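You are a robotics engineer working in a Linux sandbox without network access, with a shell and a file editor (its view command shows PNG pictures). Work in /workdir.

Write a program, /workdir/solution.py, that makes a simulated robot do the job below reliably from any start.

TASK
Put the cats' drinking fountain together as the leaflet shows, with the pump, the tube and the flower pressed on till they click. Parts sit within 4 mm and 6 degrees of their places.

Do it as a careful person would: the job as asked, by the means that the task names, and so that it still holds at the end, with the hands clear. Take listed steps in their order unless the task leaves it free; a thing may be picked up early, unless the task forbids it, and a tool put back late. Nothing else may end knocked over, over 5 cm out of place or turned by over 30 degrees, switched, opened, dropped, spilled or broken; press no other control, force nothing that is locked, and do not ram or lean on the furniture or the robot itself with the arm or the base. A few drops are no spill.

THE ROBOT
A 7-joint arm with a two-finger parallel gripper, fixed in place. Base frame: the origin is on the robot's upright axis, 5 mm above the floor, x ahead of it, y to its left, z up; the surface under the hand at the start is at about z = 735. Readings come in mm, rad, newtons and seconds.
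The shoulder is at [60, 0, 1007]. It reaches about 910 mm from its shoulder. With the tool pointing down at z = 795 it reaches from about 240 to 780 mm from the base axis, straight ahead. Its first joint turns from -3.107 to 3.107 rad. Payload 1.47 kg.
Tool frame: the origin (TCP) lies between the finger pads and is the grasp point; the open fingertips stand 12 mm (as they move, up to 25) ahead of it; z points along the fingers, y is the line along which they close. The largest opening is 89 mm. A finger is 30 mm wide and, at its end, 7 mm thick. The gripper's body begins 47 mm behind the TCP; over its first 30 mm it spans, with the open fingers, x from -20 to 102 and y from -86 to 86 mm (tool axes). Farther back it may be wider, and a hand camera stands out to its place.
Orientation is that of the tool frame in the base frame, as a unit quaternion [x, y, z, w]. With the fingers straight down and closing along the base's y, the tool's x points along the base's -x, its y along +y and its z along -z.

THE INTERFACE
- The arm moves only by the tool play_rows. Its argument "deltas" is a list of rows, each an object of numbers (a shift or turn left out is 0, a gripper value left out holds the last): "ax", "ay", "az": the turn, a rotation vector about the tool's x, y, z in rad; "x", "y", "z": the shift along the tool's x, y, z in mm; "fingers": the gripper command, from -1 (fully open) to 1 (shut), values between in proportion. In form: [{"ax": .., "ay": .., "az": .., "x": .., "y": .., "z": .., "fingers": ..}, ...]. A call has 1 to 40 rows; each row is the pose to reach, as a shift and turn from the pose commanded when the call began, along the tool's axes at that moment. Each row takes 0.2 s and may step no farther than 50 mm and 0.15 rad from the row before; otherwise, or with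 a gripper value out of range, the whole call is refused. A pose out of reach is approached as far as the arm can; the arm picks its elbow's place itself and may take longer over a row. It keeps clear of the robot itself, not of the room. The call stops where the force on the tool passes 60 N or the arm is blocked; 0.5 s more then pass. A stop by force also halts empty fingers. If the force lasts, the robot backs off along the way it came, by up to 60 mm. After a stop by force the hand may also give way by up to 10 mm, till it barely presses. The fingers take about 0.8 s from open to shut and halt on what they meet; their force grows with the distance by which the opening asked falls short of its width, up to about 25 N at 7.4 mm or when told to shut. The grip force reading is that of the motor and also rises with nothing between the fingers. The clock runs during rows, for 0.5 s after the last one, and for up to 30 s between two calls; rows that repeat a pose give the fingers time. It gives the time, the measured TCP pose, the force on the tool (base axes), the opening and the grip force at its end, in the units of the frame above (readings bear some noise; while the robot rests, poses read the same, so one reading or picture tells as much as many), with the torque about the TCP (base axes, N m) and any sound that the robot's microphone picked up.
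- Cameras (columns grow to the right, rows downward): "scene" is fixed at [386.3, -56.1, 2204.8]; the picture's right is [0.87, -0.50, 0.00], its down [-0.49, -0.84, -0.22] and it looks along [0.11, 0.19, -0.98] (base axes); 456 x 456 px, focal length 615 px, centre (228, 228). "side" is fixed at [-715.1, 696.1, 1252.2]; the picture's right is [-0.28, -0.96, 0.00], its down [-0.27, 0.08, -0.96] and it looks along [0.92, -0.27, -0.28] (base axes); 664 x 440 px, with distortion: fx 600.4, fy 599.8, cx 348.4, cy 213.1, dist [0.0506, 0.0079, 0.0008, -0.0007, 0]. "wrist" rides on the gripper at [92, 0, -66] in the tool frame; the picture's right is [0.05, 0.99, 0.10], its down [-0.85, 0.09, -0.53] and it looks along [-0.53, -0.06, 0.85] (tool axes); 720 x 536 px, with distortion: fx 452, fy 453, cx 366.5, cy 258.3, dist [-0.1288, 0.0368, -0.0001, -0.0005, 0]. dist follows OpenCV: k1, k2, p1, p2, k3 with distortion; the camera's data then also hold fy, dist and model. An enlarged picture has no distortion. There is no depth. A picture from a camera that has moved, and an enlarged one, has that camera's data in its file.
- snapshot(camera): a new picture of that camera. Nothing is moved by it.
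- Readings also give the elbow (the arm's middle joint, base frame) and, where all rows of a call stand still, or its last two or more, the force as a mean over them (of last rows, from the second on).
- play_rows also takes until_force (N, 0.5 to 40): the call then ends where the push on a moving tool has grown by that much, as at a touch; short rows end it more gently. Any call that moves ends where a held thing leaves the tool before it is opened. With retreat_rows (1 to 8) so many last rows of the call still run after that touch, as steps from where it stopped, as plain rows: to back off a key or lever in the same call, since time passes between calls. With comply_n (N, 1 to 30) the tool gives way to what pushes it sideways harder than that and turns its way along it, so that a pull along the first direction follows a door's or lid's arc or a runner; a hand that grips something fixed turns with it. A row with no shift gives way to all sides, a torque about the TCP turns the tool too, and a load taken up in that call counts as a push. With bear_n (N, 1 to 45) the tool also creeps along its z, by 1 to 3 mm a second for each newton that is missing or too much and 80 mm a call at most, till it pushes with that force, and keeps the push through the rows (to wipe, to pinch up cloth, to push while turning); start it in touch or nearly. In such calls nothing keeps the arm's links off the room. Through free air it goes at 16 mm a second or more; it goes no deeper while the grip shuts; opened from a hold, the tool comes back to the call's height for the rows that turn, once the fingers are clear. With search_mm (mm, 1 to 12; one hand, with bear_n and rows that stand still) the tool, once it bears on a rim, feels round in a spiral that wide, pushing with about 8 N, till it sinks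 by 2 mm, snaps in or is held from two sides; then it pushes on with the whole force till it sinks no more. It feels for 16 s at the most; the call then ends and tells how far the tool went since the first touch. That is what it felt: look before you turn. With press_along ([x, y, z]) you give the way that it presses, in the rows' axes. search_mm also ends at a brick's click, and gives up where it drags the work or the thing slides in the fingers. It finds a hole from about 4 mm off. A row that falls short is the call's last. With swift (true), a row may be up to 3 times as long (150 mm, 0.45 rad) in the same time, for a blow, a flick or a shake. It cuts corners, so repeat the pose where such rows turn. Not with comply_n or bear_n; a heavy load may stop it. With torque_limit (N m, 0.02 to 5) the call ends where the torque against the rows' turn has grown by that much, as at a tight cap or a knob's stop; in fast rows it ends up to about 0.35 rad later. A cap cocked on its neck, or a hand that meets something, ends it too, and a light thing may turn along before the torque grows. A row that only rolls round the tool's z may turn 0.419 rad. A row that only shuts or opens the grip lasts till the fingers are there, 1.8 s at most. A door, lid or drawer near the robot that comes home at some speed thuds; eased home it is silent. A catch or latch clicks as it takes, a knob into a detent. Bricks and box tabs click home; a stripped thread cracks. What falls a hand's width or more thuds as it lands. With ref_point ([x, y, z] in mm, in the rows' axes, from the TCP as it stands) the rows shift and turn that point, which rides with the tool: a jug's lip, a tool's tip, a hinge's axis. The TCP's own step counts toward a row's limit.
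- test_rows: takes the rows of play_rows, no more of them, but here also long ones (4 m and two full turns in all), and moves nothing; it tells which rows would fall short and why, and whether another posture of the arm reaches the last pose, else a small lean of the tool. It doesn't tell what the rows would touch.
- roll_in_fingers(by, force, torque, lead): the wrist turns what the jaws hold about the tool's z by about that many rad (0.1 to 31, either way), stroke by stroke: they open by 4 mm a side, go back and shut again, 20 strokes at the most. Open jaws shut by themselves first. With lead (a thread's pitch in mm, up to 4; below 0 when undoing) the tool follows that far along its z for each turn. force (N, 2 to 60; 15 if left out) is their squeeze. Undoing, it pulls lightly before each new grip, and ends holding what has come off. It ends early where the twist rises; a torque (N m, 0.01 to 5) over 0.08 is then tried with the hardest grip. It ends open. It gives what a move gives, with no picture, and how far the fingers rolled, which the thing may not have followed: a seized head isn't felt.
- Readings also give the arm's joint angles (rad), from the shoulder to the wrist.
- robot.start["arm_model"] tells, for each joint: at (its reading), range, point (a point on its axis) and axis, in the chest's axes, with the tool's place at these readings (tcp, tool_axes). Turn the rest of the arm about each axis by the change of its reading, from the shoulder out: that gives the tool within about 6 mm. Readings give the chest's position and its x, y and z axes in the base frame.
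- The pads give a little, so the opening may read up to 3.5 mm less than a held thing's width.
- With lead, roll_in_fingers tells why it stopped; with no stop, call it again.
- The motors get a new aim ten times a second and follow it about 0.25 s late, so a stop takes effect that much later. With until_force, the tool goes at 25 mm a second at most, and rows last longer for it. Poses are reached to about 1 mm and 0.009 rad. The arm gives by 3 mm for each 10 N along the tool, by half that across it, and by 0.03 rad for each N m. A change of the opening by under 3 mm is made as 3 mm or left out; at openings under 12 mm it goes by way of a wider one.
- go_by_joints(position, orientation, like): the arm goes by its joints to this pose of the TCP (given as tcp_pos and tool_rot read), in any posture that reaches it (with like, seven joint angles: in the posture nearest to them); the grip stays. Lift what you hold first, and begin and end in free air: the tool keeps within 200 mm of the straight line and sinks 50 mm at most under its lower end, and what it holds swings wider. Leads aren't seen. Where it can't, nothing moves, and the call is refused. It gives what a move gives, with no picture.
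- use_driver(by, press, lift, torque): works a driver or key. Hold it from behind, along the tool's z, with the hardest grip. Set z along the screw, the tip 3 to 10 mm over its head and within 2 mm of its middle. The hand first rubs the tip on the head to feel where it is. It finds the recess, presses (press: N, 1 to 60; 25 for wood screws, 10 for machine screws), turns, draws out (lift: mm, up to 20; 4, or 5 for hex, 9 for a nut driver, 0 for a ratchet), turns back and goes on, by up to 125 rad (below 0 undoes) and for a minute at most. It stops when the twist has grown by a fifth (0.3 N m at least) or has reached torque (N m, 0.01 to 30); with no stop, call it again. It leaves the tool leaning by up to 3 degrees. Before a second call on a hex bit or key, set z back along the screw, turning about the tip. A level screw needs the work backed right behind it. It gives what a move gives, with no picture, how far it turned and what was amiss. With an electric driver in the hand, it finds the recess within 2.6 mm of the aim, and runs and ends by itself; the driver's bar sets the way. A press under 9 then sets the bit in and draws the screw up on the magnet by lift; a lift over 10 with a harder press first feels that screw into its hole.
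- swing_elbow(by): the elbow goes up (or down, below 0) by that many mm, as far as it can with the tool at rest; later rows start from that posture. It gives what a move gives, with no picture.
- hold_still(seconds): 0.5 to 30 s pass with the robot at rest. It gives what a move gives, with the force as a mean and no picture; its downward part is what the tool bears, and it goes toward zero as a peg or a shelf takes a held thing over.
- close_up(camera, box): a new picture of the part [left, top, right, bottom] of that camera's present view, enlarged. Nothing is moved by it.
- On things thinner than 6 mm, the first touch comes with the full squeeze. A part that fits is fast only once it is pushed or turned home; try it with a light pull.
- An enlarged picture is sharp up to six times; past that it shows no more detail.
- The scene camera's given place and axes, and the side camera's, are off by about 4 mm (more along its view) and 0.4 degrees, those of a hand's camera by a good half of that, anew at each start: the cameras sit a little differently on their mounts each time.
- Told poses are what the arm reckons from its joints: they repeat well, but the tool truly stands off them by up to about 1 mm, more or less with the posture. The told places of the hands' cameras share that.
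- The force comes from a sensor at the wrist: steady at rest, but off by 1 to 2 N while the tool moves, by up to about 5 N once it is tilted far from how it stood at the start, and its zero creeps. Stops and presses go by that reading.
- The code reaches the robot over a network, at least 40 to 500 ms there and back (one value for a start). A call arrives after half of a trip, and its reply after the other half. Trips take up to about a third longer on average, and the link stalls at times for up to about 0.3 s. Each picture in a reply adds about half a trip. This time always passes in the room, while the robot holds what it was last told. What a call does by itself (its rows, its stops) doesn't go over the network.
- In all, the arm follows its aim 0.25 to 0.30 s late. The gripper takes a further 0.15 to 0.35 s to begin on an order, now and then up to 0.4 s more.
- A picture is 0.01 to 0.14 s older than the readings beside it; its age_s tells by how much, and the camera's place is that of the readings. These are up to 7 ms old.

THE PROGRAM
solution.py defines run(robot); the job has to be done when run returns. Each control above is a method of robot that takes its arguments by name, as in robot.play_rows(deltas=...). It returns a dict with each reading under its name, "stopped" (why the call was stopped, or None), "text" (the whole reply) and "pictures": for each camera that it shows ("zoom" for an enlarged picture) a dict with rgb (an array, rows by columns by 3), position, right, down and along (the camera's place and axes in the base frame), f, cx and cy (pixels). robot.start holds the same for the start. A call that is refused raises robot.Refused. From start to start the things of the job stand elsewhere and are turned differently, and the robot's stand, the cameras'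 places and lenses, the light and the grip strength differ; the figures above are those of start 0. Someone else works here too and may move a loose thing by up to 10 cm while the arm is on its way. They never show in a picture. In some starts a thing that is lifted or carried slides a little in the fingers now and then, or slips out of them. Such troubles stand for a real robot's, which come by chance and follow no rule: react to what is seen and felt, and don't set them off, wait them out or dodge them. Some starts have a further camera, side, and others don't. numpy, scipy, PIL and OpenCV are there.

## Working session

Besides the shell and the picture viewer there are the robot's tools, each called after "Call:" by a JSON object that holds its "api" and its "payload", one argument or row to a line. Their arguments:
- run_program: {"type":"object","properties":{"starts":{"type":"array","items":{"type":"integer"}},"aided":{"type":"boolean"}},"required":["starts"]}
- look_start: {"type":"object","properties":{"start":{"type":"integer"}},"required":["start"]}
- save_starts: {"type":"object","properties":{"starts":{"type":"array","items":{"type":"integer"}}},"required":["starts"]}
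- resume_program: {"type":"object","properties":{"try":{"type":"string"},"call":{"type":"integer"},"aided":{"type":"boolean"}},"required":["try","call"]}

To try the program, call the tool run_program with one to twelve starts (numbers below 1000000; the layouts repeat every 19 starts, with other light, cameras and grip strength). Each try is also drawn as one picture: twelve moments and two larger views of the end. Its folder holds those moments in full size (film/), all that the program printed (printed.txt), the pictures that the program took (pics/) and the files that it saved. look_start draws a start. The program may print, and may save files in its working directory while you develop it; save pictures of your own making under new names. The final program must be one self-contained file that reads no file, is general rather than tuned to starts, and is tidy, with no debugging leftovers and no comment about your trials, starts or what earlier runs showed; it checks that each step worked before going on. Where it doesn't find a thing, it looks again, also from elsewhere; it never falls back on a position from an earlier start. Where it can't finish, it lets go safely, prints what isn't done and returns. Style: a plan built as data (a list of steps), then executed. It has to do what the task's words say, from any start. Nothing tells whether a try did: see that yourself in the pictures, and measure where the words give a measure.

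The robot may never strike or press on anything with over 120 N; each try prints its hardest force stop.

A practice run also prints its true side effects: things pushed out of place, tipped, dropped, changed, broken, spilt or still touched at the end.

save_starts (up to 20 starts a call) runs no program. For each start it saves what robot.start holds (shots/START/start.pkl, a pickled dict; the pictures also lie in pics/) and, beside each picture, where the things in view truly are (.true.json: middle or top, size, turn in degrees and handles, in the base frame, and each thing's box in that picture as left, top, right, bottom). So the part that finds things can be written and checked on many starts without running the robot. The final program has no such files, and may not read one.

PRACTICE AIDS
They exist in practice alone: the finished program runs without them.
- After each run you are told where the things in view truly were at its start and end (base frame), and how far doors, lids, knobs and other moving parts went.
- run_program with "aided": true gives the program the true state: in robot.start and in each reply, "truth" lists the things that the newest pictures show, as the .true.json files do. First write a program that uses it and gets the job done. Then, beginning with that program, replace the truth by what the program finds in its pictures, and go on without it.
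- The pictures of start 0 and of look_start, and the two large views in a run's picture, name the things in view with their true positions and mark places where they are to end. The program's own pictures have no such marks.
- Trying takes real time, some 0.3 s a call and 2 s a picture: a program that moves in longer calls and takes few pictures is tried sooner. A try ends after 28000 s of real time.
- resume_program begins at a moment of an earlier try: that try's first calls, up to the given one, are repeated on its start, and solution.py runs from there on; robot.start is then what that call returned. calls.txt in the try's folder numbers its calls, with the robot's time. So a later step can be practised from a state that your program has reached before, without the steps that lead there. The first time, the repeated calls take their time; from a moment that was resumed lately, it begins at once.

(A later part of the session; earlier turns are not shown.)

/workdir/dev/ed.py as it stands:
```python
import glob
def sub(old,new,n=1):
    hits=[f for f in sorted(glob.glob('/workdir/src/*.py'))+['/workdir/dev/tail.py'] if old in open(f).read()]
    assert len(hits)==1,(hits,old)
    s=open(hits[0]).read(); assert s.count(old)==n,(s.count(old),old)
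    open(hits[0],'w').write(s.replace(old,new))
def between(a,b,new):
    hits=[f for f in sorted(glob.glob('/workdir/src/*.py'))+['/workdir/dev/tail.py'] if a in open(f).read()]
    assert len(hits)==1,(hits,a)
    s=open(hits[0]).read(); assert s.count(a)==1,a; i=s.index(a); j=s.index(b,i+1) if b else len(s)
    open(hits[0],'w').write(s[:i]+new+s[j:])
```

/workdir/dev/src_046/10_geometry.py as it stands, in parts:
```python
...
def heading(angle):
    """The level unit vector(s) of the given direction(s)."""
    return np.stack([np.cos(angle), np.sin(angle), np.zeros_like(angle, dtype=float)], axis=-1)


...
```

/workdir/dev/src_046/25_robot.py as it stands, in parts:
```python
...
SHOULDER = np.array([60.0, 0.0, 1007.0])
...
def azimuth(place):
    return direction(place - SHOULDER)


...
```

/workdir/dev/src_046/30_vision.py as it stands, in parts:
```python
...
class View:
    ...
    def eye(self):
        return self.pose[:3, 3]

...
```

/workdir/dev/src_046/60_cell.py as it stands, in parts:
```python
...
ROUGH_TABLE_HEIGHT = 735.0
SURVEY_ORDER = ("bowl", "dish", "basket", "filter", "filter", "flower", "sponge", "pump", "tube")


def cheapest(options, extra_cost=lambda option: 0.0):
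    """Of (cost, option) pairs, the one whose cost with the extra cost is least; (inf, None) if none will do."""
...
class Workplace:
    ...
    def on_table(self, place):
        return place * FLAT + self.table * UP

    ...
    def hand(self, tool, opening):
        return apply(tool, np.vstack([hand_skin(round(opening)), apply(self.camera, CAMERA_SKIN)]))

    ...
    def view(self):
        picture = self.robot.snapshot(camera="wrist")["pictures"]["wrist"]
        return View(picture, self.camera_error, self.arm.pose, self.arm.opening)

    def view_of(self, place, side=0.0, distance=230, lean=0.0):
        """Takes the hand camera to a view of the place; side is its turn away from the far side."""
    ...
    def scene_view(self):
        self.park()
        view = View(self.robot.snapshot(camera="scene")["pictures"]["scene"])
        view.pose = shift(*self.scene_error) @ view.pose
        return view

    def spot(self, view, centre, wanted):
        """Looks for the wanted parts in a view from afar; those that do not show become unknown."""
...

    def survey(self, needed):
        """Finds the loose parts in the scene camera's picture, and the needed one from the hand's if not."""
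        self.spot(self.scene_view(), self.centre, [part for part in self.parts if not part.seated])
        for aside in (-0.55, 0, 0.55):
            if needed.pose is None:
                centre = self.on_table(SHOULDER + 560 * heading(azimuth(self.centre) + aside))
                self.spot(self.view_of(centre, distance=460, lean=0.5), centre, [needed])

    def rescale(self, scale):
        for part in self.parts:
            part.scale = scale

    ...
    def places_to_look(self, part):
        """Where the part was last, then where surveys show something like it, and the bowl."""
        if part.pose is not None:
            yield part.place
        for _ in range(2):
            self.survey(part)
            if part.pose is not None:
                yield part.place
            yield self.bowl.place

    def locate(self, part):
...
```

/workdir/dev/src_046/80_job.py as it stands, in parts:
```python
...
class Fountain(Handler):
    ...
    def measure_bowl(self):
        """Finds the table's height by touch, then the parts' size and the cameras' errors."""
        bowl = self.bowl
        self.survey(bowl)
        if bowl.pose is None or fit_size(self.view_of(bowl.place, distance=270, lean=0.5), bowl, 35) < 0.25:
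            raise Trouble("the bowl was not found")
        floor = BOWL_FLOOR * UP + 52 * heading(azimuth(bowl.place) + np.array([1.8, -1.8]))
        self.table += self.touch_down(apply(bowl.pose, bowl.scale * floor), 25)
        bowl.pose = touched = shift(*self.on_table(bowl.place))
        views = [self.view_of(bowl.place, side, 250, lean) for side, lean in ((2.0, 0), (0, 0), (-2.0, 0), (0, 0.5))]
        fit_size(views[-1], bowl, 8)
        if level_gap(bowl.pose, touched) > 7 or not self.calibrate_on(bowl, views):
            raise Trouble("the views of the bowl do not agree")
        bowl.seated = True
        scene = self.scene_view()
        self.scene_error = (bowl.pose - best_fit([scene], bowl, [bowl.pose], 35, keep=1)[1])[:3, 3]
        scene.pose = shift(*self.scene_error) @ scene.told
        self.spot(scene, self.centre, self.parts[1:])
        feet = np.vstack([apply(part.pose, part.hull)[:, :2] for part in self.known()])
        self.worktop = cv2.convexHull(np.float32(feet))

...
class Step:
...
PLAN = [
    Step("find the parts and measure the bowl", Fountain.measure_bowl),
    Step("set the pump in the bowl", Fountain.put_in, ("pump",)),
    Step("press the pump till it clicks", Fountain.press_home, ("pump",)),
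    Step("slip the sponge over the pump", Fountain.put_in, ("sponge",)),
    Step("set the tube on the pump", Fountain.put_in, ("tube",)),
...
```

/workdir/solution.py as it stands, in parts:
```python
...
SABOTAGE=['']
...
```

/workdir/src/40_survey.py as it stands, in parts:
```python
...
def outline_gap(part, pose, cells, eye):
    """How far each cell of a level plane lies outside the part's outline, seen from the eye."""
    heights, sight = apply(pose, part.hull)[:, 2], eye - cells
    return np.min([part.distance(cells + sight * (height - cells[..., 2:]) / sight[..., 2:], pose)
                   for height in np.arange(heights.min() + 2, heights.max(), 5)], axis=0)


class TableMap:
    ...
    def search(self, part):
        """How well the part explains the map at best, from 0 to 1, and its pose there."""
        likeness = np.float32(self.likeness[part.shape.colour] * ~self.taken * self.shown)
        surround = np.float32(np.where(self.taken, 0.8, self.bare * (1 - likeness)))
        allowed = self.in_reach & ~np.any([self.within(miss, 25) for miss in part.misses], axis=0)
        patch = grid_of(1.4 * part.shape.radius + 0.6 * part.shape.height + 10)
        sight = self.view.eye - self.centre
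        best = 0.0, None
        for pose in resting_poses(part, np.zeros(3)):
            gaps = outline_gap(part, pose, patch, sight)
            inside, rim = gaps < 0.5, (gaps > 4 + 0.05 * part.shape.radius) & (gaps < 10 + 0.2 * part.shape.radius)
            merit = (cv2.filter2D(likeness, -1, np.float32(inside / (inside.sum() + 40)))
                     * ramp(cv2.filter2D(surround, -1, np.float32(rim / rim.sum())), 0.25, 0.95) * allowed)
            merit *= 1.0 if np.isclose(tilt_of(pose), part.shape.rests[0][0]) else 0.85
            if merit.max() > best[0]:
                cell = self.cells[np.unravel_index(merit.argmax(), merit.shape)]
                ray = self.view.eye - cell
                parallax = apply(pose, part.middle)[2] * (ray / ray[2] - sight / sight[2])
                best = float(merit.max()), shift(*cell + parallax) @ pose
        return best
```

```bash
cd /workdir && cat dev/tail.py && cat dev/build.py && cat src/70_handling.py
```

```text
# ---- development wrapper
import pickle, time, traceback
np.set_printoptions(suppress=True, precision=3, linewidth=200)
_notes = open('notes.txt', 'w')
_print = print
def print(*a):
    _print(*a, file=_notes)
    if str(a[0]).startswith(('not done','END','Trace')) or (SABOTAGE == [''] and not str(a[0]).startswith(('done','#'))): _print(*[str(x)[:900 if 'Trace' in str(x) else 60] for x in a])
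def note(*a):
    _print("   ", *[round(float(x), 2) if isinstance(x, (float, np.floating)) else np.round(x, 1 if np.abs(x).max() > 1 else 2) if isinstance(x, (np.ndarray, list)) else x for x in a], file=_notes)
class _Spy:
    def __init__(s, robot):
        s._r = robot; s.start = robot.start; s.Refused = robot.Refused; s.log = []; s.last = robot.start; s.n = 0; s.heard = []; s.peak = 0
    def __getattr__(s, name):
        f = getattr(s._r, name)
        def call(**kw):
            r = f(**kw); s.n += 1
            if 'tcp_pos' in r: s.last = r; s.peak = max(s.peak, np.linalg.norm(r['wrist_force']))
            if r.get('heard'): note('#%d t%.1f HEARD' % (s.n, r['t']), r['heard']); s.heard.append(r['heard'])
            if r.get('stopped') and 'as much as was asked' not in r['stopped']: print('#%d t%.1f STOP' % (s.n, r['t']), r['stopped'][:200], r['tcp_pos'], r['gripper_width'])
            if 'joint angles' in r and abs(r['joint angles'][0]) > 2.6: note('#%d ELBOW' % s.n, r['joint angles'])
            for cam, pic in (r.get('pictures') or {}).items():
                s.log.append(dict(n=s.n, cam=cam, pic={k: v for k, v in pic.items() if k != 'rgb'}, png=cv2.imencode('.jpg', pic['rgb'], [1, 97])[1], reading={k: v for k, v in s.last.items() if k not in ('pictures', 'text')}, truth=r.get('truth'),
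                                  err=_job.camera_error, table=_job.table, parts=[dict(kind=p.kind, pose=p.pose, scale=p.scale, seated=p.seated) for p in _job.parts], held=_job.held if _job.load else None))
                note('#%d t%.1f pic %s' % (s.n, s.last['t'], cam))
            return r
        return call
_init = Fountain.__init__
def _new(self, robot):
    global _job
    _job = self; _init(self, robot)
Fountain.__init__ = _new
_lower = Fountain.lower_into
def _sab(self, part, seat):
    key = id(part)
    if part.kind in SABOTAGE and key not in _dropped:
        _dropped.add(key)
        rng = np.random.default_rng(int(abs(self.arm.pose[:3, 3]).sum() * 10) + SEED)
        off = rng.uniform(0, 95) * heading(azimuth(self.bowl.place) + np.pi + rng.uniform(-1.8, 1.8))
        self.arm.move(shift(*off) @ self.arm.aim); self.arm.grip(self.grip.opening); self.arm.play([self.arm.aim] * 5)
        print('SABOTAGE', part.kind, off.round())
        raise Slipped('sabotage')
    _lower(self, part, seat)
_dropped = set()
Fountain.lower_into = _sab
_run = run
def run(robot):
    spy = _Spy(robot); t = time.process_time()
    if 'short' in SABOTAGE: del PLAN[6:-1]
    try: _run(spy)
    except Exception: print(traceback.format_exc()[-900:])
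    print('END seated', sum(p.seated for p in _job.parts), 'heard', *spy.heard, 'peak %.0f N' % spy.peak, 'cpu', round(time.process_time() - t))
    pickle.dump(spy.log, open('log.pkl', 'wb')); _notes.close()
import glob,sys,re
s=''.join(open(f).read() for f in sorted(glob.glob('/workdir/src/*.py')))
if 'final' in sys.argv: s=re.sub(r'(?m)^ *note\(.*\n','',s)
else: s+=open('/workdir/dev/tail.py').read()+'SABOTAGE=%r\nSEED=%s\n'%((sys.argv+[''])[1].split(','),(sys.argv+['0','0'])[2])
open('/workdir/solution.py','w').write(s); compile(s,'solution.py','exec'); print(len(s.split('\n')),'lines')
# ---------------------------------------------------------------------------- taking and placing parts


@dataclass
class Hold:
    """A place at which a kind of part can be taken."""
    width: float        # between the pads
    heights: tuple      # the best first
    cost: float = 0.0
    give: float = 0.0   # how far the part is squashed there
    yaws: tuple = tuple(around(24))
    y: float = 0.0      # how far it lies off the part's axis


HOLDS = {"pump": [Hold(44, (16, 20, 24))],
         "sponge": [Hold(58, (12, 16, 20), give=11)],
         "tube": [Hold(18, (66, 58, 44))],
         "basket": [Hold(30, (18, 23))],
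         "filter": [Hold(28, (19.5, 23), yaws=(-np.pi / 2, np.pi / 2), y=TAB_Y),
                    Hold(12, (19.5, 23), 0.5, yaws=(0, np.pi), y=TAB_Y)],
         "dish": [Hold(31, (22, 26))],
         "flower": [Hold(52, (18, 22)), Hold(28, (9, 5), 1.0)]}


@dataclass
class Grip:
    tool: np.ndarray    # the tool's pose in the part's frame
    width: float        # of the part, between the pads
    opening: float      # of the fingers, before and after
    give: float = 0.0


def pinches_of(part):
    """The ways to take a filter by its faces, each with a cost."""
    rim = [(FILTER_RADIUS * heading(angle), angle + np.pi) for angle in np.linspace(0.4, np.pi - 0.4, 7)]
    rim += [(np.array([x, FILTER_CUT, 0]), np.pi / 2) for x in (-50, -34, 34, 50)]
    width = FILTER_THICKNESS * part.scale
    for (point, inward), slant, roll, skew in product(rim, (0, -0.3, 0.3, -0.6, 0.6), (-1, 1), (0, -0.15, 0.15)):
        at_rim = shift(*part.scale * point + width / 2 * UP) @ pointing_down(inward + slant, np.pi / 2)
        pads = at_rim @ turn(0, 0, roll * np.pi / 2) @ shift(0, 0, 5) @ turn(skew, 0, 0)
        yield 1 + abs(slant) + abs(skew), Grip(pads @ shift(0, 0, 5 - fingertip(width)), width, width + 10)


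def grips_of(part, awkward):
    """The ways to take the part as it lies, each with a cost; the awkward ones only on demand."""
    axis = part.pose[:3, 2]
    if part.kind == "filter" and axis[2] < 0.7:
        yield from pinches_of(part)
    for hold in HOLDS[part.kind]:
        if abs(axis[2]) > 0.85 or part.shape.is_plate:
            frame = part.pose @ turn(np.pi * (axis[2] < 0), 0, 0)
            yaws, leans, spins, pads = hold.yaws, (0, 0.22, 0.4, 0.55, 0.7), (0,), ((0, 6),)
            if awkward:
                leans, pads = leans + (-0.25, -0.4, -0.52), pads + ((-8, 6), (8, 6))
        else:
            frame = turn(0, 0, direction(axis))
            yaws, leans = around(2), (0, 0.3, -0.3, 0.6, -0.6, 0.8, 0.95, 1.1)
            spins = (0, -0.2, 0.2, -0.4, 0.4) if awkward else (0,)
            pads = ((0, 6), (-7, 6), (7, 6), (-8, 3), (8, 3), (-10, 3), (-11, 2))
        width, heights = part.scale * hold.width, enumerate(hold.heights)
        for yaw, lean, spin, (rank, height), (offset, bite) in product(yaws, leans, spins, heights, pads):
            tool = turn(0, 0, spin) @ inverse(part.pose) @ frame @ pointing_down(yaw, lean)
            tool[:3, 3] = part.scale * np.array([0, hold.y, height])
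            tool = tool @ shift(-offset, 0, bite - fingertip(width))
            cost = hold.cost + 0.3 * rank + 0.02 * abs(offset) + 0.05 * (6 - bite) + 2 * abs(spin)
            yield cost, Grip(tool, width, width + (6 if awkward else 10), hold.give)


class Handler(Workplace):
    """Takes parts, watches them in the fingers and lets them go."""

    def __init__(self, robot):
        super().__init__(robot)
        self.grip = None        # in which the load was taken
        self.firm = 0.0         # the opening at which the fingers halted on it
        self.snags = []         # tool poses at which taking a part went wrong
        self.worktop = None     # outline of the area that is known to be table

    # -- choosing

    @lru_cache(maxsize=None)
    def hand_corners(self, opening):
        """The hand's outermost points, in the tool frame."""
        points = self.hand(np.eye(4), opening)
        return points[ConvexHull(points).vertices]

    def strain(self, tools):
        """The cost for the arm to work at each tool pose and to rise from it."""
        lean = np.arccos(np.clip(-tools[..., 2, 2], -1, 1))
        above = tools.copy()
        above[..., 2, 3] = np.maximum(self.ceiling() + 40, tools[..., 2, 3] + 65)
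        return np.where(lean < 1.25, lean ** 2 + 0.5 * (lean + posture(tools)[0] + posture(above)[0]), np.inf)

    def tightness(self, pose, grip, parts):
        """The crowding of the hand, from open to shut, round a part at the pose."""
        swing_out = shift(0, 0, fingertip(grip.width) - fingertip(grip.opening))
        return self.crowding(pose @ grip.tool @ swing_out, grip.opening, parts)

    def misgiving(self, tool, parts):
        """The cost of taking a part at a tool pose that has failed before, or with another in the line of sight."""
        sight = apply(tool, np.linspace(self.camera[:3, 3], 30 * UP, 24))
        failures = sum(np.all(np.less(difference(tool, snag), (20, 0.35))) for snag in self.snags)
        return 1.5 * any(part.distance(sight).min() < 5 for part in parts) + (0, 1, 3, np.inf)[min(failures, 3)]

    def choose_grip(self, part, pose, goals, awkward=False):
        """The cost of the best way to take the part from the pose to one of the goals, and its grip."""
        lying, others = replace(part, pose=pose), self.known(part)
        costs, grips = zip(*grips_of(lying, awkward))
        costs = costs + self.strain(pose @ np.array([grip.tool for grip in grips]))
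        picks = [(cost + self.tightness(pose, grip, others + [lying]) + self.misgiving(pose @ grip.tool, others), grip)
                 for cost, grip in zip(costs, grips) if cost < np.inf]
        pairs = [(cost + more, (goal, grip)) for cost, grip in sorted(picks, key=first)[:400] if cost < np.inf
                 for more, goal in self.rate_goals(goals, grip)]
        cost, pair = cheapest(pairs, lambda pair: self.tightness(*pair, others))
        return cost, pair and pair[1]

    def rate_goals(self, goals, grip, clearance=1.0):
        """Adds the arm's strain to the (cost, pose) goals, and drops those with the hand too near the table."""
        tools = np.array([goal for _, goal in goals]).reshape(-1, 4, 4) @ grip.tool
        heights = (tools[:, 2, :3] @ self.hand_corners(round(grip.width)).T).min(1) + tools[:, 2, 3] - self.table
        return [(cost + strain, goal) for (cost, goal), strain, height in zip(goals, self.strain(tools), heights)
                if strain < np.inf and height > clearance]

    def choose_goal(self, goals):
        """The best of the (cost, pose) goals for the load as it sits in the fingers now."""
        grip = replace(self.grip, tool=inverse(self.held))
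        rated = [(cost + 0.1 * difference(goal @ grip.tool, self.arm.aim)[1], goal)
                 for cost, goal in self.rate_goals(goals, grip, clearance=-4)]
        _, goal = cheapest(rated, lambda goal: self.tightness(raised(goal, 5), grip, self.known()))
        if goal is None:
            raise Trouble(f"the {self.load.kind} cannot be placed as it is held")
        return goal

    def inset(self, place):
        return cv2.pointPolygonTest(self.worktop, place[:2].tolist(), True)

    def free_spots(self, part, count):
        """Places on the table, apart from each other, with room for the part and the hand."""
        cells = (grid_of(500)[::8, ::8] + self.on_table(self.bowl.place)).reshape(-1, 3)
        room = np.min([np.linalg.norm((cells - other.place) * FLAT, axis=1) - other.extent
                       for other in self.known(part)], axis=0) - part.extent
        inset = np.array([self.inset(cell) for cell in cells])
        cost = (ramp(room, 120, 0) ** 2 + 5 * ramp(room, 10, -60) + 5 * ramp(inset - part.extent, 15, -60)
                + np.abs(stretch(cells) - 520) / 300 + 5 * (stretch(cells) > stretch(self.bowl.place)))
        spots = []
        for _ in range(count):
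            spots.append(cells[cost.argmin()])
            cost[np.linalg.norm(cells - spots[-1], axis=1) < 80] = np.inf
        return spots

    # -- taking

    def take(self, part, grip):
        """Comes down on the part, checking on the way that it still lies there, grips it and lifts it."""
        self.snags.append(part.pose @ grip.tool)
        self.travel(self.aloft(backed_off(part.pose @ grip.tool, 45)), WIDE_OPEN)
        views = [self.confirm(part)]
        self.arm.grip(grip.opening)
        self.reach_down(part, backed_off(part.pose @ grip.tool, 30), 5, raised)
        views.append(self.confirm(part))
        if len(self.sightings) < 3 and tilt_of(part.pose) < 1e-3:
            self.calibrate_on(part, views)
        self.reach_down(part, part.pose @ grip.tool, 3, backed_off)
        self.arm.squeeze(grip.width - (grip.give or 12))
        note("gripped", part.kind, self.arm.opening, grip.width, self.arm.reading["finger_force"], self.arm.reading["t"], self.arm.pose[:3, 3])
        self.load, self.held, self.grip, self.firm = part, inverse(grip.tool), grip, self.arm.opening
        if not -4.5 - grip.give < self.arm.opening - grip.width < 4.5:
            self.let_go()
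            raise Trouble(f"the fingers did not close on the {part.kind}")
        if self.arm.feel(raised(self.arm.aim, 20), force=9, step=4):
            self.let_go()
            raise Trouble(f"the {part.kind} did not come up")
        self.snags.pop()
        self.rise()
        self.watch_load(self.view())

    def reach_down(self, part, tool, step, above):
        self.arm.move(above(tool, difference(self.arm.aim, tool)[0]))
        if self.arm.feel(tool, step=step) and difference(self.arm.pose, tool)[0] > 2.5:
            self.rise()
            raise Trouble(f"the hand met something on its way to the {part.kind}")

    def confirm(self, part):
        view = self.view()
        quality, pose = best_fit([view], part, [part.pose], 4, others=self.known(part))
        note("confirm", part.kind, quality, (pose - part.pose)[:3, 3])
        if quality > 0.45:
            part.pose = pose
        elif len(visible_edges(view, part, part.pose, self.known(part))[0]) > 40:
            self.rise()
            part.pose = None
            raise Trouble(f"the {part.kind} no longer lies where it did")
        return view

    def load_seen(self, view):
        """Whether the load shows in the fingers; follows it if it has slid."""
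        squash = np.diag([1, self.arm.opening / self.grip.width if self.grip.give else 1, 1, 1])
        expected = view.tool @ squash @ self.held
        quality, pose = best_fit([view], self.load, [expected], 3, SPATIAL)
        if quality < 0.75:
            pivot = shift(0, 0, fingertip(view.opening) - 8)
            guesses = [view.tool @ shift(0, 0, slid) @ pivot @ turn(0, tipped, 0) @ inverse(pivot) @ squash @ self.held
                       for slid in np.arange(-6, 13, 3) for tipped in np.arange(-0.3, 0.31, 0.05)]
            quality, pose = max((quality + 0.05, pose), best_fit([view], self.load, guesses, 10, SPATIAL), key=first)
        self.load.pose = pose @ inverse(expected) @ view.tool @ self.held
        note("in hand", quality, support([view], self.load, expected), (inverse(view.tool) @ self.load.pose - self.held)[:3, 3], view.tool[:3, :3].T @ rotation_vector(pose @ inverse(expected)))
        if quality > 0.45:
            self.held = inverse(view.tool) @ self.load.pose
        return quality > 0.45

    def watch_load(self, view):
        if self.load_seen(view):
            return
        if self.arm.opening < self.firm - 1.5:
            raise Slipped(f"the {self.load.kind} is no longer in the fingers")
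        raise Trouble(f"the {self.load.kind} does not sit in the fingers as it did")

    # -- putting down

    def rise(self):
        self.arm.move(self.aloft(raised(self.arm.aim, 5)), step=15)

    def let_go(self):
        self.load.pose = self.arm.pose @ self.held
        self.load = None
        self.arm.grip(self.grip.opening)
        self.rise()

    def any_rests(self, part):
        """(cost, pose) goals for setting the part down somewhere, the more upright the better."""
        goals = []
        for (rank, spot), tilt in product(enumerate(self.free_spots(part, 2)), np.linspace(0, np.pi, 17)):
            tipped = turn(0, tilt, 0) @ shift(*-part.middle)
            tipped = raised(tipped, 3 - replace(part, pose=tipped).core[:, 2].min())
            goals += [(0.3 * rank + 10 * tilt, shift(*spot) @ turn(0, 0, yaw) @ tipped @ turn(0, 0, spin))
                      for yaw, spin in product(around(8), around(12))]
        return goals

    def put_down(self, goals=()):
        """Sets the load on the table: in one of the goals, or else wherever there is room."""
        self.rise()
        goals = [*goals, *((cost + 20, pose) for cost, pose in self.any_rests(self.load))]
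        self.travel(self.aloft(self.choose_goal(goals) @ inverse(self.held)))
        self.load_seen(self.view())
        tool = self.choose_goal(goals) @ inverse(self.held)
        self.travel(self.aloft(tool))
        self.arm.feel(raised(tool, -8), force=3)
        self.let_go()

    def touch_down(self, places, doubt, way=(0, 0, 0), yaws=tuple(around(24))):
        """Sets the shut fingertips on one of the places, with room to go the way; gives how much higher it was."""
        stances = [(0.3 * rank + (lean > 0),
                    shift(*place) @ pointing_down(yaw, lean) @ shift(13.0 * (lean > 0), 0, -fingertip(0)))
                   for (rank, place), yaw, lean in product(enumerate(places), yaws, (0, 0.25, 0.5, 0.7))]
        costs, tools = map(np.array, zip(*stances))
        _, tool = cheapest(zip(costs + self.strain(tools) + self.strain(shift(*way) @ tools), tools),
                           lambda tool: self.crowding(raised(tool, 4), 0, self.known()))
        if tool is None:
            raise OutOfReach("the place to touch is out of reach")
        self.travel(self.aloft(raised(tool, doubt)), 0)
        if self.arm.feel(raised(tool, doubt), step=5) or not self.arm.feel(raised(tool, -doubt), 3, step=1.5):
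            self.rise()
            raise Trouble("the fingertips did not touch where they should")
        return (self.arm.pose - tool)[2, 3]

    def slide_aside(self, part):
        """Slides the part under the fingertips to where it has more room and is in easier reach."""
        def hindrance(way):
            place = part.place + way
            blocked = not all(self.has_room(part, shift(*share * way) @ part.pose) for share in (0.3, 0.6, 1, 1.15))
            room = min(other.distance(place + np.outer([0, 30, 60], UP)).min() for other in self.known(part))
            return (1000 * blocked + 2 * max(abs(stretch(place) - 500) - 150, 0) + 2 * max(75 - room, 0)
                    + 2 * max(20 - self.inset(place), 0) + 0.3 * np.linalg.norm(way))

        way = min((length * heading(yaw) for yaw in around(24) for length in (15, 30, 55, 90)), key=hindrance)
        cells = grid_of(4 * CELL).reshape(-1, 1, 3) * part.extent / (5 * CELL) + part.place * FLAT
        columns = cells + np.outer(np.arange(part.top, self.table, -1.0), UP)
        tops = [column[solid.argmax()] for column, solid in zip(columns, part.distance(columns) < 0) if solid.any()]
        best = part.place + 0.5 * part.extent * part.shape.is_plate * unit(way)
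        note("slide", part.kind, way)
        self.touch_down(sorted(tops, key=lambda top: np.linalg.norm((top - best) * FLAT))[:8], 10, way)
        self.arm.move(raised(self.arm.aim, -2.5))
        start = self.arm.pose
        self.arm.feel(shift(*way) @ self.arm.aim, force=10, step=5)
        part.pose = shift(*(self.arm.pose - start)[:3, 3] * FLAT) @ part.pose
        self.rise()

    def swivel(self, part):
        """Pushes a filter that lies on its tab round by a corner, so that the hand can get at its raised edge."""
        def effort(twist):
            return self.choose_grip(part, turned_about(part.pose, pivot, twist * UP), rests)[0] + abs(twist)

        pivot, uphill, rests = self.on_table(part.place), direction(part.pose[:, 1]), self.any_rests(part)
        twist = np.clip(min(wrap(around(24)), key=effort), -1, 1)
        corner = apply(turn(0, 0, uphill), [-16 - 42 * part.scale, -np.copysign(50, twist), 0])
        note("swivel", twist)
        self.touch_down([pivot + corner], 8, yaws=uphill + np.pi / 2 + around(2))
        angles = np.linspace(0, twist + np.copysign(0.25, twist), 25)
        self.arm.play([turned_about(raised(self.arm.aim, 3), pivot, angle * UP) for angle in angles], until_force=8)
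        part.pose = turned_about(part.pose, pivot, twist * UP)
        self.rise()

    def rearrange(self, part, goals):
        """Lays or slides the part elsewhere, so that from there it can be taken to a goal."""
        stages = [(self.choose_grip(part, pose, goals)[0] + 0.5 * rank, pose)
                  for rank, spot in enumerate(self.free_spots(part, 2)) for pose in resting_poses(part, spot, 12)]
        stages = [(cost, pose @ turn(0, 0, spin)) for cost, pose in stages if cost < np.inf
                  for spin in around(1 if part.kind == "filter" else 24)]
        for places, awkward in ((stages, False), (stages, True), (self.any_rests(part), True)):
            _, grip = self.choose_grip(part, part.pose, places, awkward)
            note("rearrange", part.kind, len(places), awkward, grip is not None and grip.width)
            if grip:
                self.take(part, grip)
                self.put_down(stages)
                return
        if part.kind == "filter" and tilt_of(part.pose) > 2:
            self.swivel(part)
        else:
            self.slide_aside(part)
```

```bash
cd /workdir && cat src/10_geometry.py src/25_robot.py src/50_arm.py
```

```text
"""Puts the cats' drinking fountain together, part by part, in the leaflet's order.

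The scene camera finds the parts by colour and outline. The hand camera, calibrated on the
bowl, fits a model to each part's edges: on the table, in the fingers and in its seat. Grips are
chosen for reach and clearance. Seating is checked by touch, by sight and by the click.
Lengths are in mm, angles in rad, poses are 4 x 4 matrices in the base frame.
"""
from contextlib import suppress
from dataclasses import dataclass, field, replace
from functools import cached_property, lru_cache
from itertools import product
from operator import itemgetter
from typing import Callable

import cv2
import numpy as np
from scipy.spatial import ConvexHull
from scipy.spatial.transform import Rotation

# ---------------------------------------------------------------------------- geometry

UP = np.array([0.0, 0.0, 1.0])
FLAT = np.array([1.0, 1.0, 0.0])
first = itemgetter(0)


def unit(v):
    return v / np.maximum(np.linalg.norm(v, axis=-1, keepdims=True), 1e-9)


def dot(a, b):
    return (a * b).sum(-1)


def wrap(angle):
    return (angle + np.pi) % (2 * np.pi) - np.pi


def heading(angle):
    """The level unit vector(s) of the given direction(s)."""
    return np.stack([np.cos(angle), np.sin(angle), np.zeros_like(angle, dtype=float)], axis=-1)


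def direction(v):
    return np.arctan2(v[1], v[0])


def around(count):
    return np.arange(count) * 2 * np.pi / count


def ramp(value, zero, one):
    return np.clip((value - zero) / (one - zero), 0, 1)


def shift(x, y, z):
    pose = np.eye(4)
    pose[:3, 3] = x, y, z
    return pose


def turn(x, y, z):
    """The pose of a rotation vector."""
    pose = np.eye(4)
    pose[:3, :3] = cv2.Rodrigues(np.array([x, y, z], float))[0]
    return pose


def inverse(pose):
    return np.linalg.inv(pose)


def apply(pose, points):
    return np.asarray(points) @ pose[:3, :3].T + pose[:3, 3]


def rotation_vector(pose):
    return Rotation.from_matrix(pose[:3, :3]).as_rotvec()


def swing(a, b):
    """The rotation vector that takes one unit vector to another the shortest way."""
    axis = np.cross(a, b)
    return unit(axis) * np.arctan2(np.linalg.norm(axis), a @ b)


def raised(pose, height):
    return shift(0, 0, height) @ pose


def turned_about(pose, point, rotation):
    return shift(*point) @ turn(*rotation) @ shift(*-np.asarray(point)) @ pose


def tilt_of(pose):
    return np.arccos(np.clip(pose[2, 2], -1, 1))


def level_gap(a, b):
    return np.linalg.norm(a[:2, 3] - b[:2, 3])


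def difference(a, b):
    """Distance and angle between two poses."""
    return np.linalg.norm(a[:3, 3] - b[:3, 3]), np.linalg.norm(rotation_vector(inverse(a) @ b))


# ---------------------------------------------------------------------------- the robot's shape

SHOULDER = np.array([60.0, 0.0, 1007.0])
UPPER_ARM, FOREARM, FOREARM_KINK, WRIST_OFFSET, HAND_LENGTH = 297.7, 351.2, 0.2225, 76.0, 247.0
JOINT_RADIUS, WIDE_OPEN = 60.0, 89.0
MOST_GIVE = 30.0    # how far the arm can lag behind its aim in a lasting push


def azimuth(place):
    return direction(place - SHOULDER)


def stretch(place):
    return np.linalg.norm((place - SHOULDER) * FLAT, axis=-1)


def pointing_down(yaw, lean=0.0):
    """The tool's orientation with the camera toward yaw and the fingers leaning that way."""
    return turn(0, 0, yaw) @ turn(0, -lean, 0) @ turn(np.pi, 0, 0)


def backed_off(tool, distance):
    """The tool's pose, raised without moving along the line of closing."""
    return shift(*distance * unit(UP - tool[2, 1] * tool[:3, 1])) @ tool


def fingertip(opening):
    """How far the fingertips stand ahead of the TCP; they swing on 55 mm links."""
    return np.sqrt(55.0 ** 2 - ((opening - 18) / 2) ** 2) - 30


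def finger_boxes(opening):
    """Pads, fingers and knuckles as (x, y, z) spans in the tool frame."""
    half, tip = opening / 2, fingertip(opening)
    pieces = ((15, 0, 7.5, 0, 17), (15, 0, 14, 17, 40), (18, 3, 24, 40, 52), (18, 3, 34, 52, 70),
              (18, 20, 48, 70, 110))
    return [((-x, x), sorted((side * (half + near), side * (half + far))), (tip - back, tip - front))
            for x, near, far, front, back in pieces for side in (-1, 1)]


def skin(spans, spacing):
    """Points over the faces of a box."""
    axes = [np.linspace(low, high, 2 + int((high - low) / spacing)) for low, high in spans]
    points = np.stack(np.meshgrid(*axes), axis=-1).reshape(-1, 3)
    return points[np.any((points == points.min(0)) | (points == points.max(0)), axis=1)]


@lru_cache(maxsize=None)
def hand_skin(opening):
    palm, body, bracket = ((-21, 21), (-30, 30), (-77, -46)), ((-44, 44), (-55, 55), (-150, -77)), \
        ((40, 112), (-22, 22), (-150, -90))
    return np.vstack([skin(spans, 5.5) for spans in finger_boxes(opening)]
                     + [skin(spans, 9) for spans in (palm, body, bracket)])


CAMERA_SKIN = skin(((-48, 48), (-15, 15), (-29, 3)), 8)


def posture(tools):
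    """For tool poses: the strain on the arm (infinite if out of reach), the wrist and the forearm's axis."""
    fingers, camera_side = tools[..., :3, 2], tools[..., :3, 0]
    heel = tools[..., :3, 3] - HAND_LENGTH * fingers - SHOULDER
    forearm = unit(heel * FLAT)
    for _ in range(5):
        offset = unit(forearm - dot(forearm, fingers)[..., None] * fingers)
        wrist = heel - WRIST_OFFSET * offset
        span, outward = np.linalg.norm(wrist, axis=-1), unit(wrist * FLAT)
        corner = np.arccos(np.clip((span ** 2 + FOREARM ** 2 - UPPER_ARM ** 2) / (2 * span * FOREARM), -1, 1))
        pitch = (np.arcsin(wrist[..., 2] / span) - corner - FOREARM_KINK)[..., None]
        forearm, under = outward * np.cos(pitch) + UP * np.sin(pitch), outward * np.sin(pitch) - UP * np.cos(pitch)
    bend = np.arccos(np.clip(dot(forearm, fingers), -1, 1))
    twist = np.abs(np.arctan2(dot(np.cross(forearm, under), fingers), dot(under, fingers)))
    roll = np.arccos(np.clip(dot(offset, camera_side), -1, 1))
    strain = (ramp(span, 600, 643) ** 2 + ramp(span, 340, 250) ** 2 + ramp(bend, 0.6, 0.25) ** 2
              + 0.2 * twist ** 2 + 0.06 * roll ** 2)
    reached = (250 < span) & (span < 643) & (bend > 0.25) & (twist < 1.6) & (roll < 2.6)
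    return np.where(reached, strain, np.inf), wrist + SHOULDER, forearm


def wrist_joints(tool):
    """The middles of balls that enclose the wrist and the end of the forearm."""
    _, wrist, forearm = posture(tool)
    return np.vstack([apply(tool, np.outer([-175, -215, -HAND_LENGTH], UP)), wrist, wrist - 80 * forearm])


# ---------------------------------------------------------------------------- moving the arm


class Trouble(Exception):
    """A step did not go as planned."""


class Slipped(Trouble):
    """The load has left the fingers."""


class OutOfReach(Trouble):
    """The arm cannot get to a place."""


class Arm:
    """Moves the tool through poses of the base frame."""

    def __init__(self, robot):
        self.robot, self.reading = robot, robot.start
        self.aim = self.pose    # the pose last commanded, from which rows are counted
        self.clicks = 0

    @property
    def pose(self):
        return shift(*self.reading["tcp_pos"]) @ turn(*Rotation.from_quat(self.reading["tool_rot"]).as_rotvec())

    @property
    def opening(self):
        return float(np.clip(self.reading["gripper_width"], 0, WIDE_OPEN))

    @property
    def force(self):
        return np.array(self.reading["wrist_force"], float)

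    def take_in(self, reading):
        self.reading = reading
        self.clicks += any(sound in str(reading.get("heard")) for sound in ("snap", "click"))

    def play(self, poses, opening=None, **options):
        """Goes through the poses; gives the reason if it was stopped on the way."""
        for start in range(0, len(poses), 40):
            batch = poses[start:start + 40]
            steps = [inverse(self.aim) @ pose for pose in batch]
            numbers = np.round([(*step[:3, 3], *rotation_vector(step)) for step in steps], 5)
            rows = [dict(zip(("x", "y", "z", "ax", "ay", "az"), row)) for row in numbers.tolist()]
            if opening is not None:
                rows[0]["fingers"] = float(np.clip(1 - 2 * opening / WIDE_OPEN, -1, 1))
            try:
                self.take_in(self.robot.play_rows(deltas=rows, **options))
            except self.robot.Refused as refusal:
                raise Trouble(f"a move was refused: {refusal}") from refusal
            stopped = self.reading["stopped"]
            self.track_aim(batch[-1])
            if stopped and "left the tool" in stopped:
                raise Slipped("the part slipped out of the fingers")
            if stopped:
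                return stopped
        return None

    def track_aim(self, asked):
        """Keeps the aim in step with the robot's own, which is reset where a move stops or falls short."""
        def is_off():
            return free and np.any(np.greater(difference(asked, self.pose), (2.5, 0.03)))

        stopped, free = self.reading["stopped"], np.linalg.norm(self.force) < 3
        if not stopped and is_off():
            self.take_in(self.robot.hold_still(seconds=0.8))
        reset = stopped or is_off()
        if reset and difference(asked, self.pose)[1] > 0.015:
            self.aim = self.pose
        else:
            self.aim = shift(*(1.0 if reset else 0.25 * free) * (self.pose - asked)[:3, 3]) @ asked

    @property
    def is_twisted(self):
        return abs(self.reading["joint angles"][2]) > 1.2

    def untwist(self):
        """Brings the arm back to its plain posture, with the elbow on top, and the tool to where it is."""
        place, like = self.aim[:3, 3], list(self.reading["joint angles"])
        like[:3], like[4] = (float(azimuth(place)), 0.0, 0.0), 0.0
        with suppress(self.robot.Refused):
            orientation = Rotation.from_matrix(self.aim[:3, :3]).as_quat()
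            self.take_in(self.robot.go_by_joints(position=place.tolist(), orientation=orientation.tolist(), like=like))
            self.track_aim(self.aim)

    def straight(self, goal, step):
        gap, angle = difference(self.aim, goal)
        count = int(max(gap / step, angle / 0.13)) + 1
        way, rotation = (goal - self.aim)[:3, 3], rotation_vector(inverse(self.aim) @ goal)
        return [shift(*way * k) @ self.aim @ turn(*rotation * k) for k in np.arange(1, count + 1) / count]

    def follow(self, poses, opening=None):
        stopped = self.play(poses, opening)
        if stopped:
            raise Trouble(f"a move was stopped: {stopped}")

    def move(self, goal, step=25):
        if np.any(np.greater(difference(self.aim, goal), (0.2, 0.002))):
            self.follow(self.straight(goal, step))

    def feel(self, goal, force=4.0, step=2.0):
        """Moves gently toward the goal; tells whether something stays in the way."""
        for _ in range(5):
            before = self.pose
            if not self.play(self.straight(goal, step), until_force=force):
                return False
            if difference(before, self.pose)[0] < 1 or difference(self.pose, goal)[0] < 6:
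                break
        return True

    def press(self, hardest):
        """Presses straight down, harder and harder, till something clicks; the last push is a short one."""
        clicks, start = self.clicks, self.aim
        for _ in range(20):
            stopped = self.play([shift(*self.force * FLAT / 4 - 2.5 * UP) @ self.aim] * 2)
            note("  press", self.force, self.pose[2, 3], self.aim[2, 3])
            if stopped or self.clicks > clicks or self.force[2] > hardest:
                break
            give = (self.aim - self.pose)[:3, 3]
            if np.linalg.norm(give) > MOST_GIVE:
                self.play([shift(*give * (hardest / max(self.force[2], hardest / 2) - 1)) @ self.aim] * 2)
                break
        self.move(raised(start, 3), step=12)

    def grip(self, opening):
        self.play([self.aim], opening)

    def squeeze(self, opening):
        """Shuts the fingers to the opening and waits till they rest, as a soft part gives way in fits."""
        for _ in range(10):
            before = self.opening
            with suppress(Slipped):
                self.grip(opening)
                if abs(self.opening - before) < 0.2:
                    return

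    def arc(self, start, goal, step):
        """Poses that swing round the shoulder from start to goal without winding up the wrist."""
        def polar(pose):
            bearing = azimuth(pose[:3, 3])
            local = turn(0, 0, -bearing) @ pose
            lean = swing(-UP, local[:3, 2])
            roll = direction((turn(*-lean) @ local)[:3, 0])
            return np.r_[stretch(pose[:3, 3]), bearing, pose[2, 3], roll, lean]

        def between(share):
            reach, bearing, height, roll, *lean = here + share * (there - here)
            reach -= 0.8 * share * (1 - share) * abs(there[0] - here[0])
            return (shift(*SHOULDER * FLAT) @ turn(0, 0, bearing) @ shift(reach, 0, height)
                    @ turn(*lean) @ pointing_down(roll))

        here, there = polar(start), polar(goal)
        wrist_roll = self.reading["joint angles"][6]
        here[3] = wrap(here[3] + wrist_roll) - wrist_roll
        coarse = [between(share) for share in np.linspace(0, 1, 11)]
        count = int(10 * np.max([np.divide(difference(a, b), (step, 0.13)) for a, b in zip(coarse, coarse[1:])])) + 1
        return [between(share) for share in np.linspace(0, 1, count + 1)]
```

```bash
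cd /workdir/dev && python3 - <<'E'
from ed import *
sub('''        sight = self.view.eye - self.centre
''','''        eye = self.view.eye - self.centre
''')
sub('outline_gap(part, pose, patch, sight)','outline_gap(part, pose, patch, eye)')
sub('(ray / ray[2] - sight / sight[2])','(ray / ray[2] - eye / eye[2])')
sub('''"sponge", "pump", "tube")
''','''"sponge", "pump", "tube")
SCENE_SURVEYS = 2
HAND_SURVEYS = ((0, 540), (-0.5, 500), (-0.55, 720), (0.65, 720), (0.6, 500))   # turn aside and stretch
''')
between('    def survey(self, needed):','    def rescale','''    def survey(self, needed, count):
        """Looks from afar, anew at each count: for all loose parts, for the needed one first, then from the hand."""
        if count < SCENE_SURVEYS:
            loose = [part for part in self.parts if not part.seated]
            self.spot(self.scene_view(), self.centre, sorted(loose, key=lambda part: count and part is not needed))
        else:
            aside, reach = HAND_SURVEYS[count - SCENE_SURVEYS]
            centre = self.on_table(SHOULDER + reach * heading(azimuth(self.centre) + aside))
            self.spot(self.view_of(centre, distance=460, lean=0.5), centre, [needed])

''')
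sub('''        for _ in range(2):
            self.survey(part)
            if part.pose is not None:
                yield part.place
            yield self.bowl.place
''','''        for count in range(SCENE_SURVEYS + len(HAND_SURVEYS)):
            self.survey(part, count)
            if part.pose is not None:
                yield part.place
            if count < SCENE_SURVEYS:
                yield self.bowl.place
''')
sub('self.survey(bowl)','self.survey(bowl, self.setbacks % (SCENE_SURVEYS + 1))')
sub('''    if 'short' in SABOTAGE: del PLAN[6:-1]
''','''    if 'short' in SABOTAGE: del PLAN[6:-1]
    if 'sweep' in SABOTAGE: PLAN[1:-1] = [Step('sweep', lambda f, k: f.survey(replace(f.parts[-1]), k), (k,)) for k in range(2, 7)]
''')
E
cd .. && python3 dev/build.py sweep
```

```text
1811 lines
```

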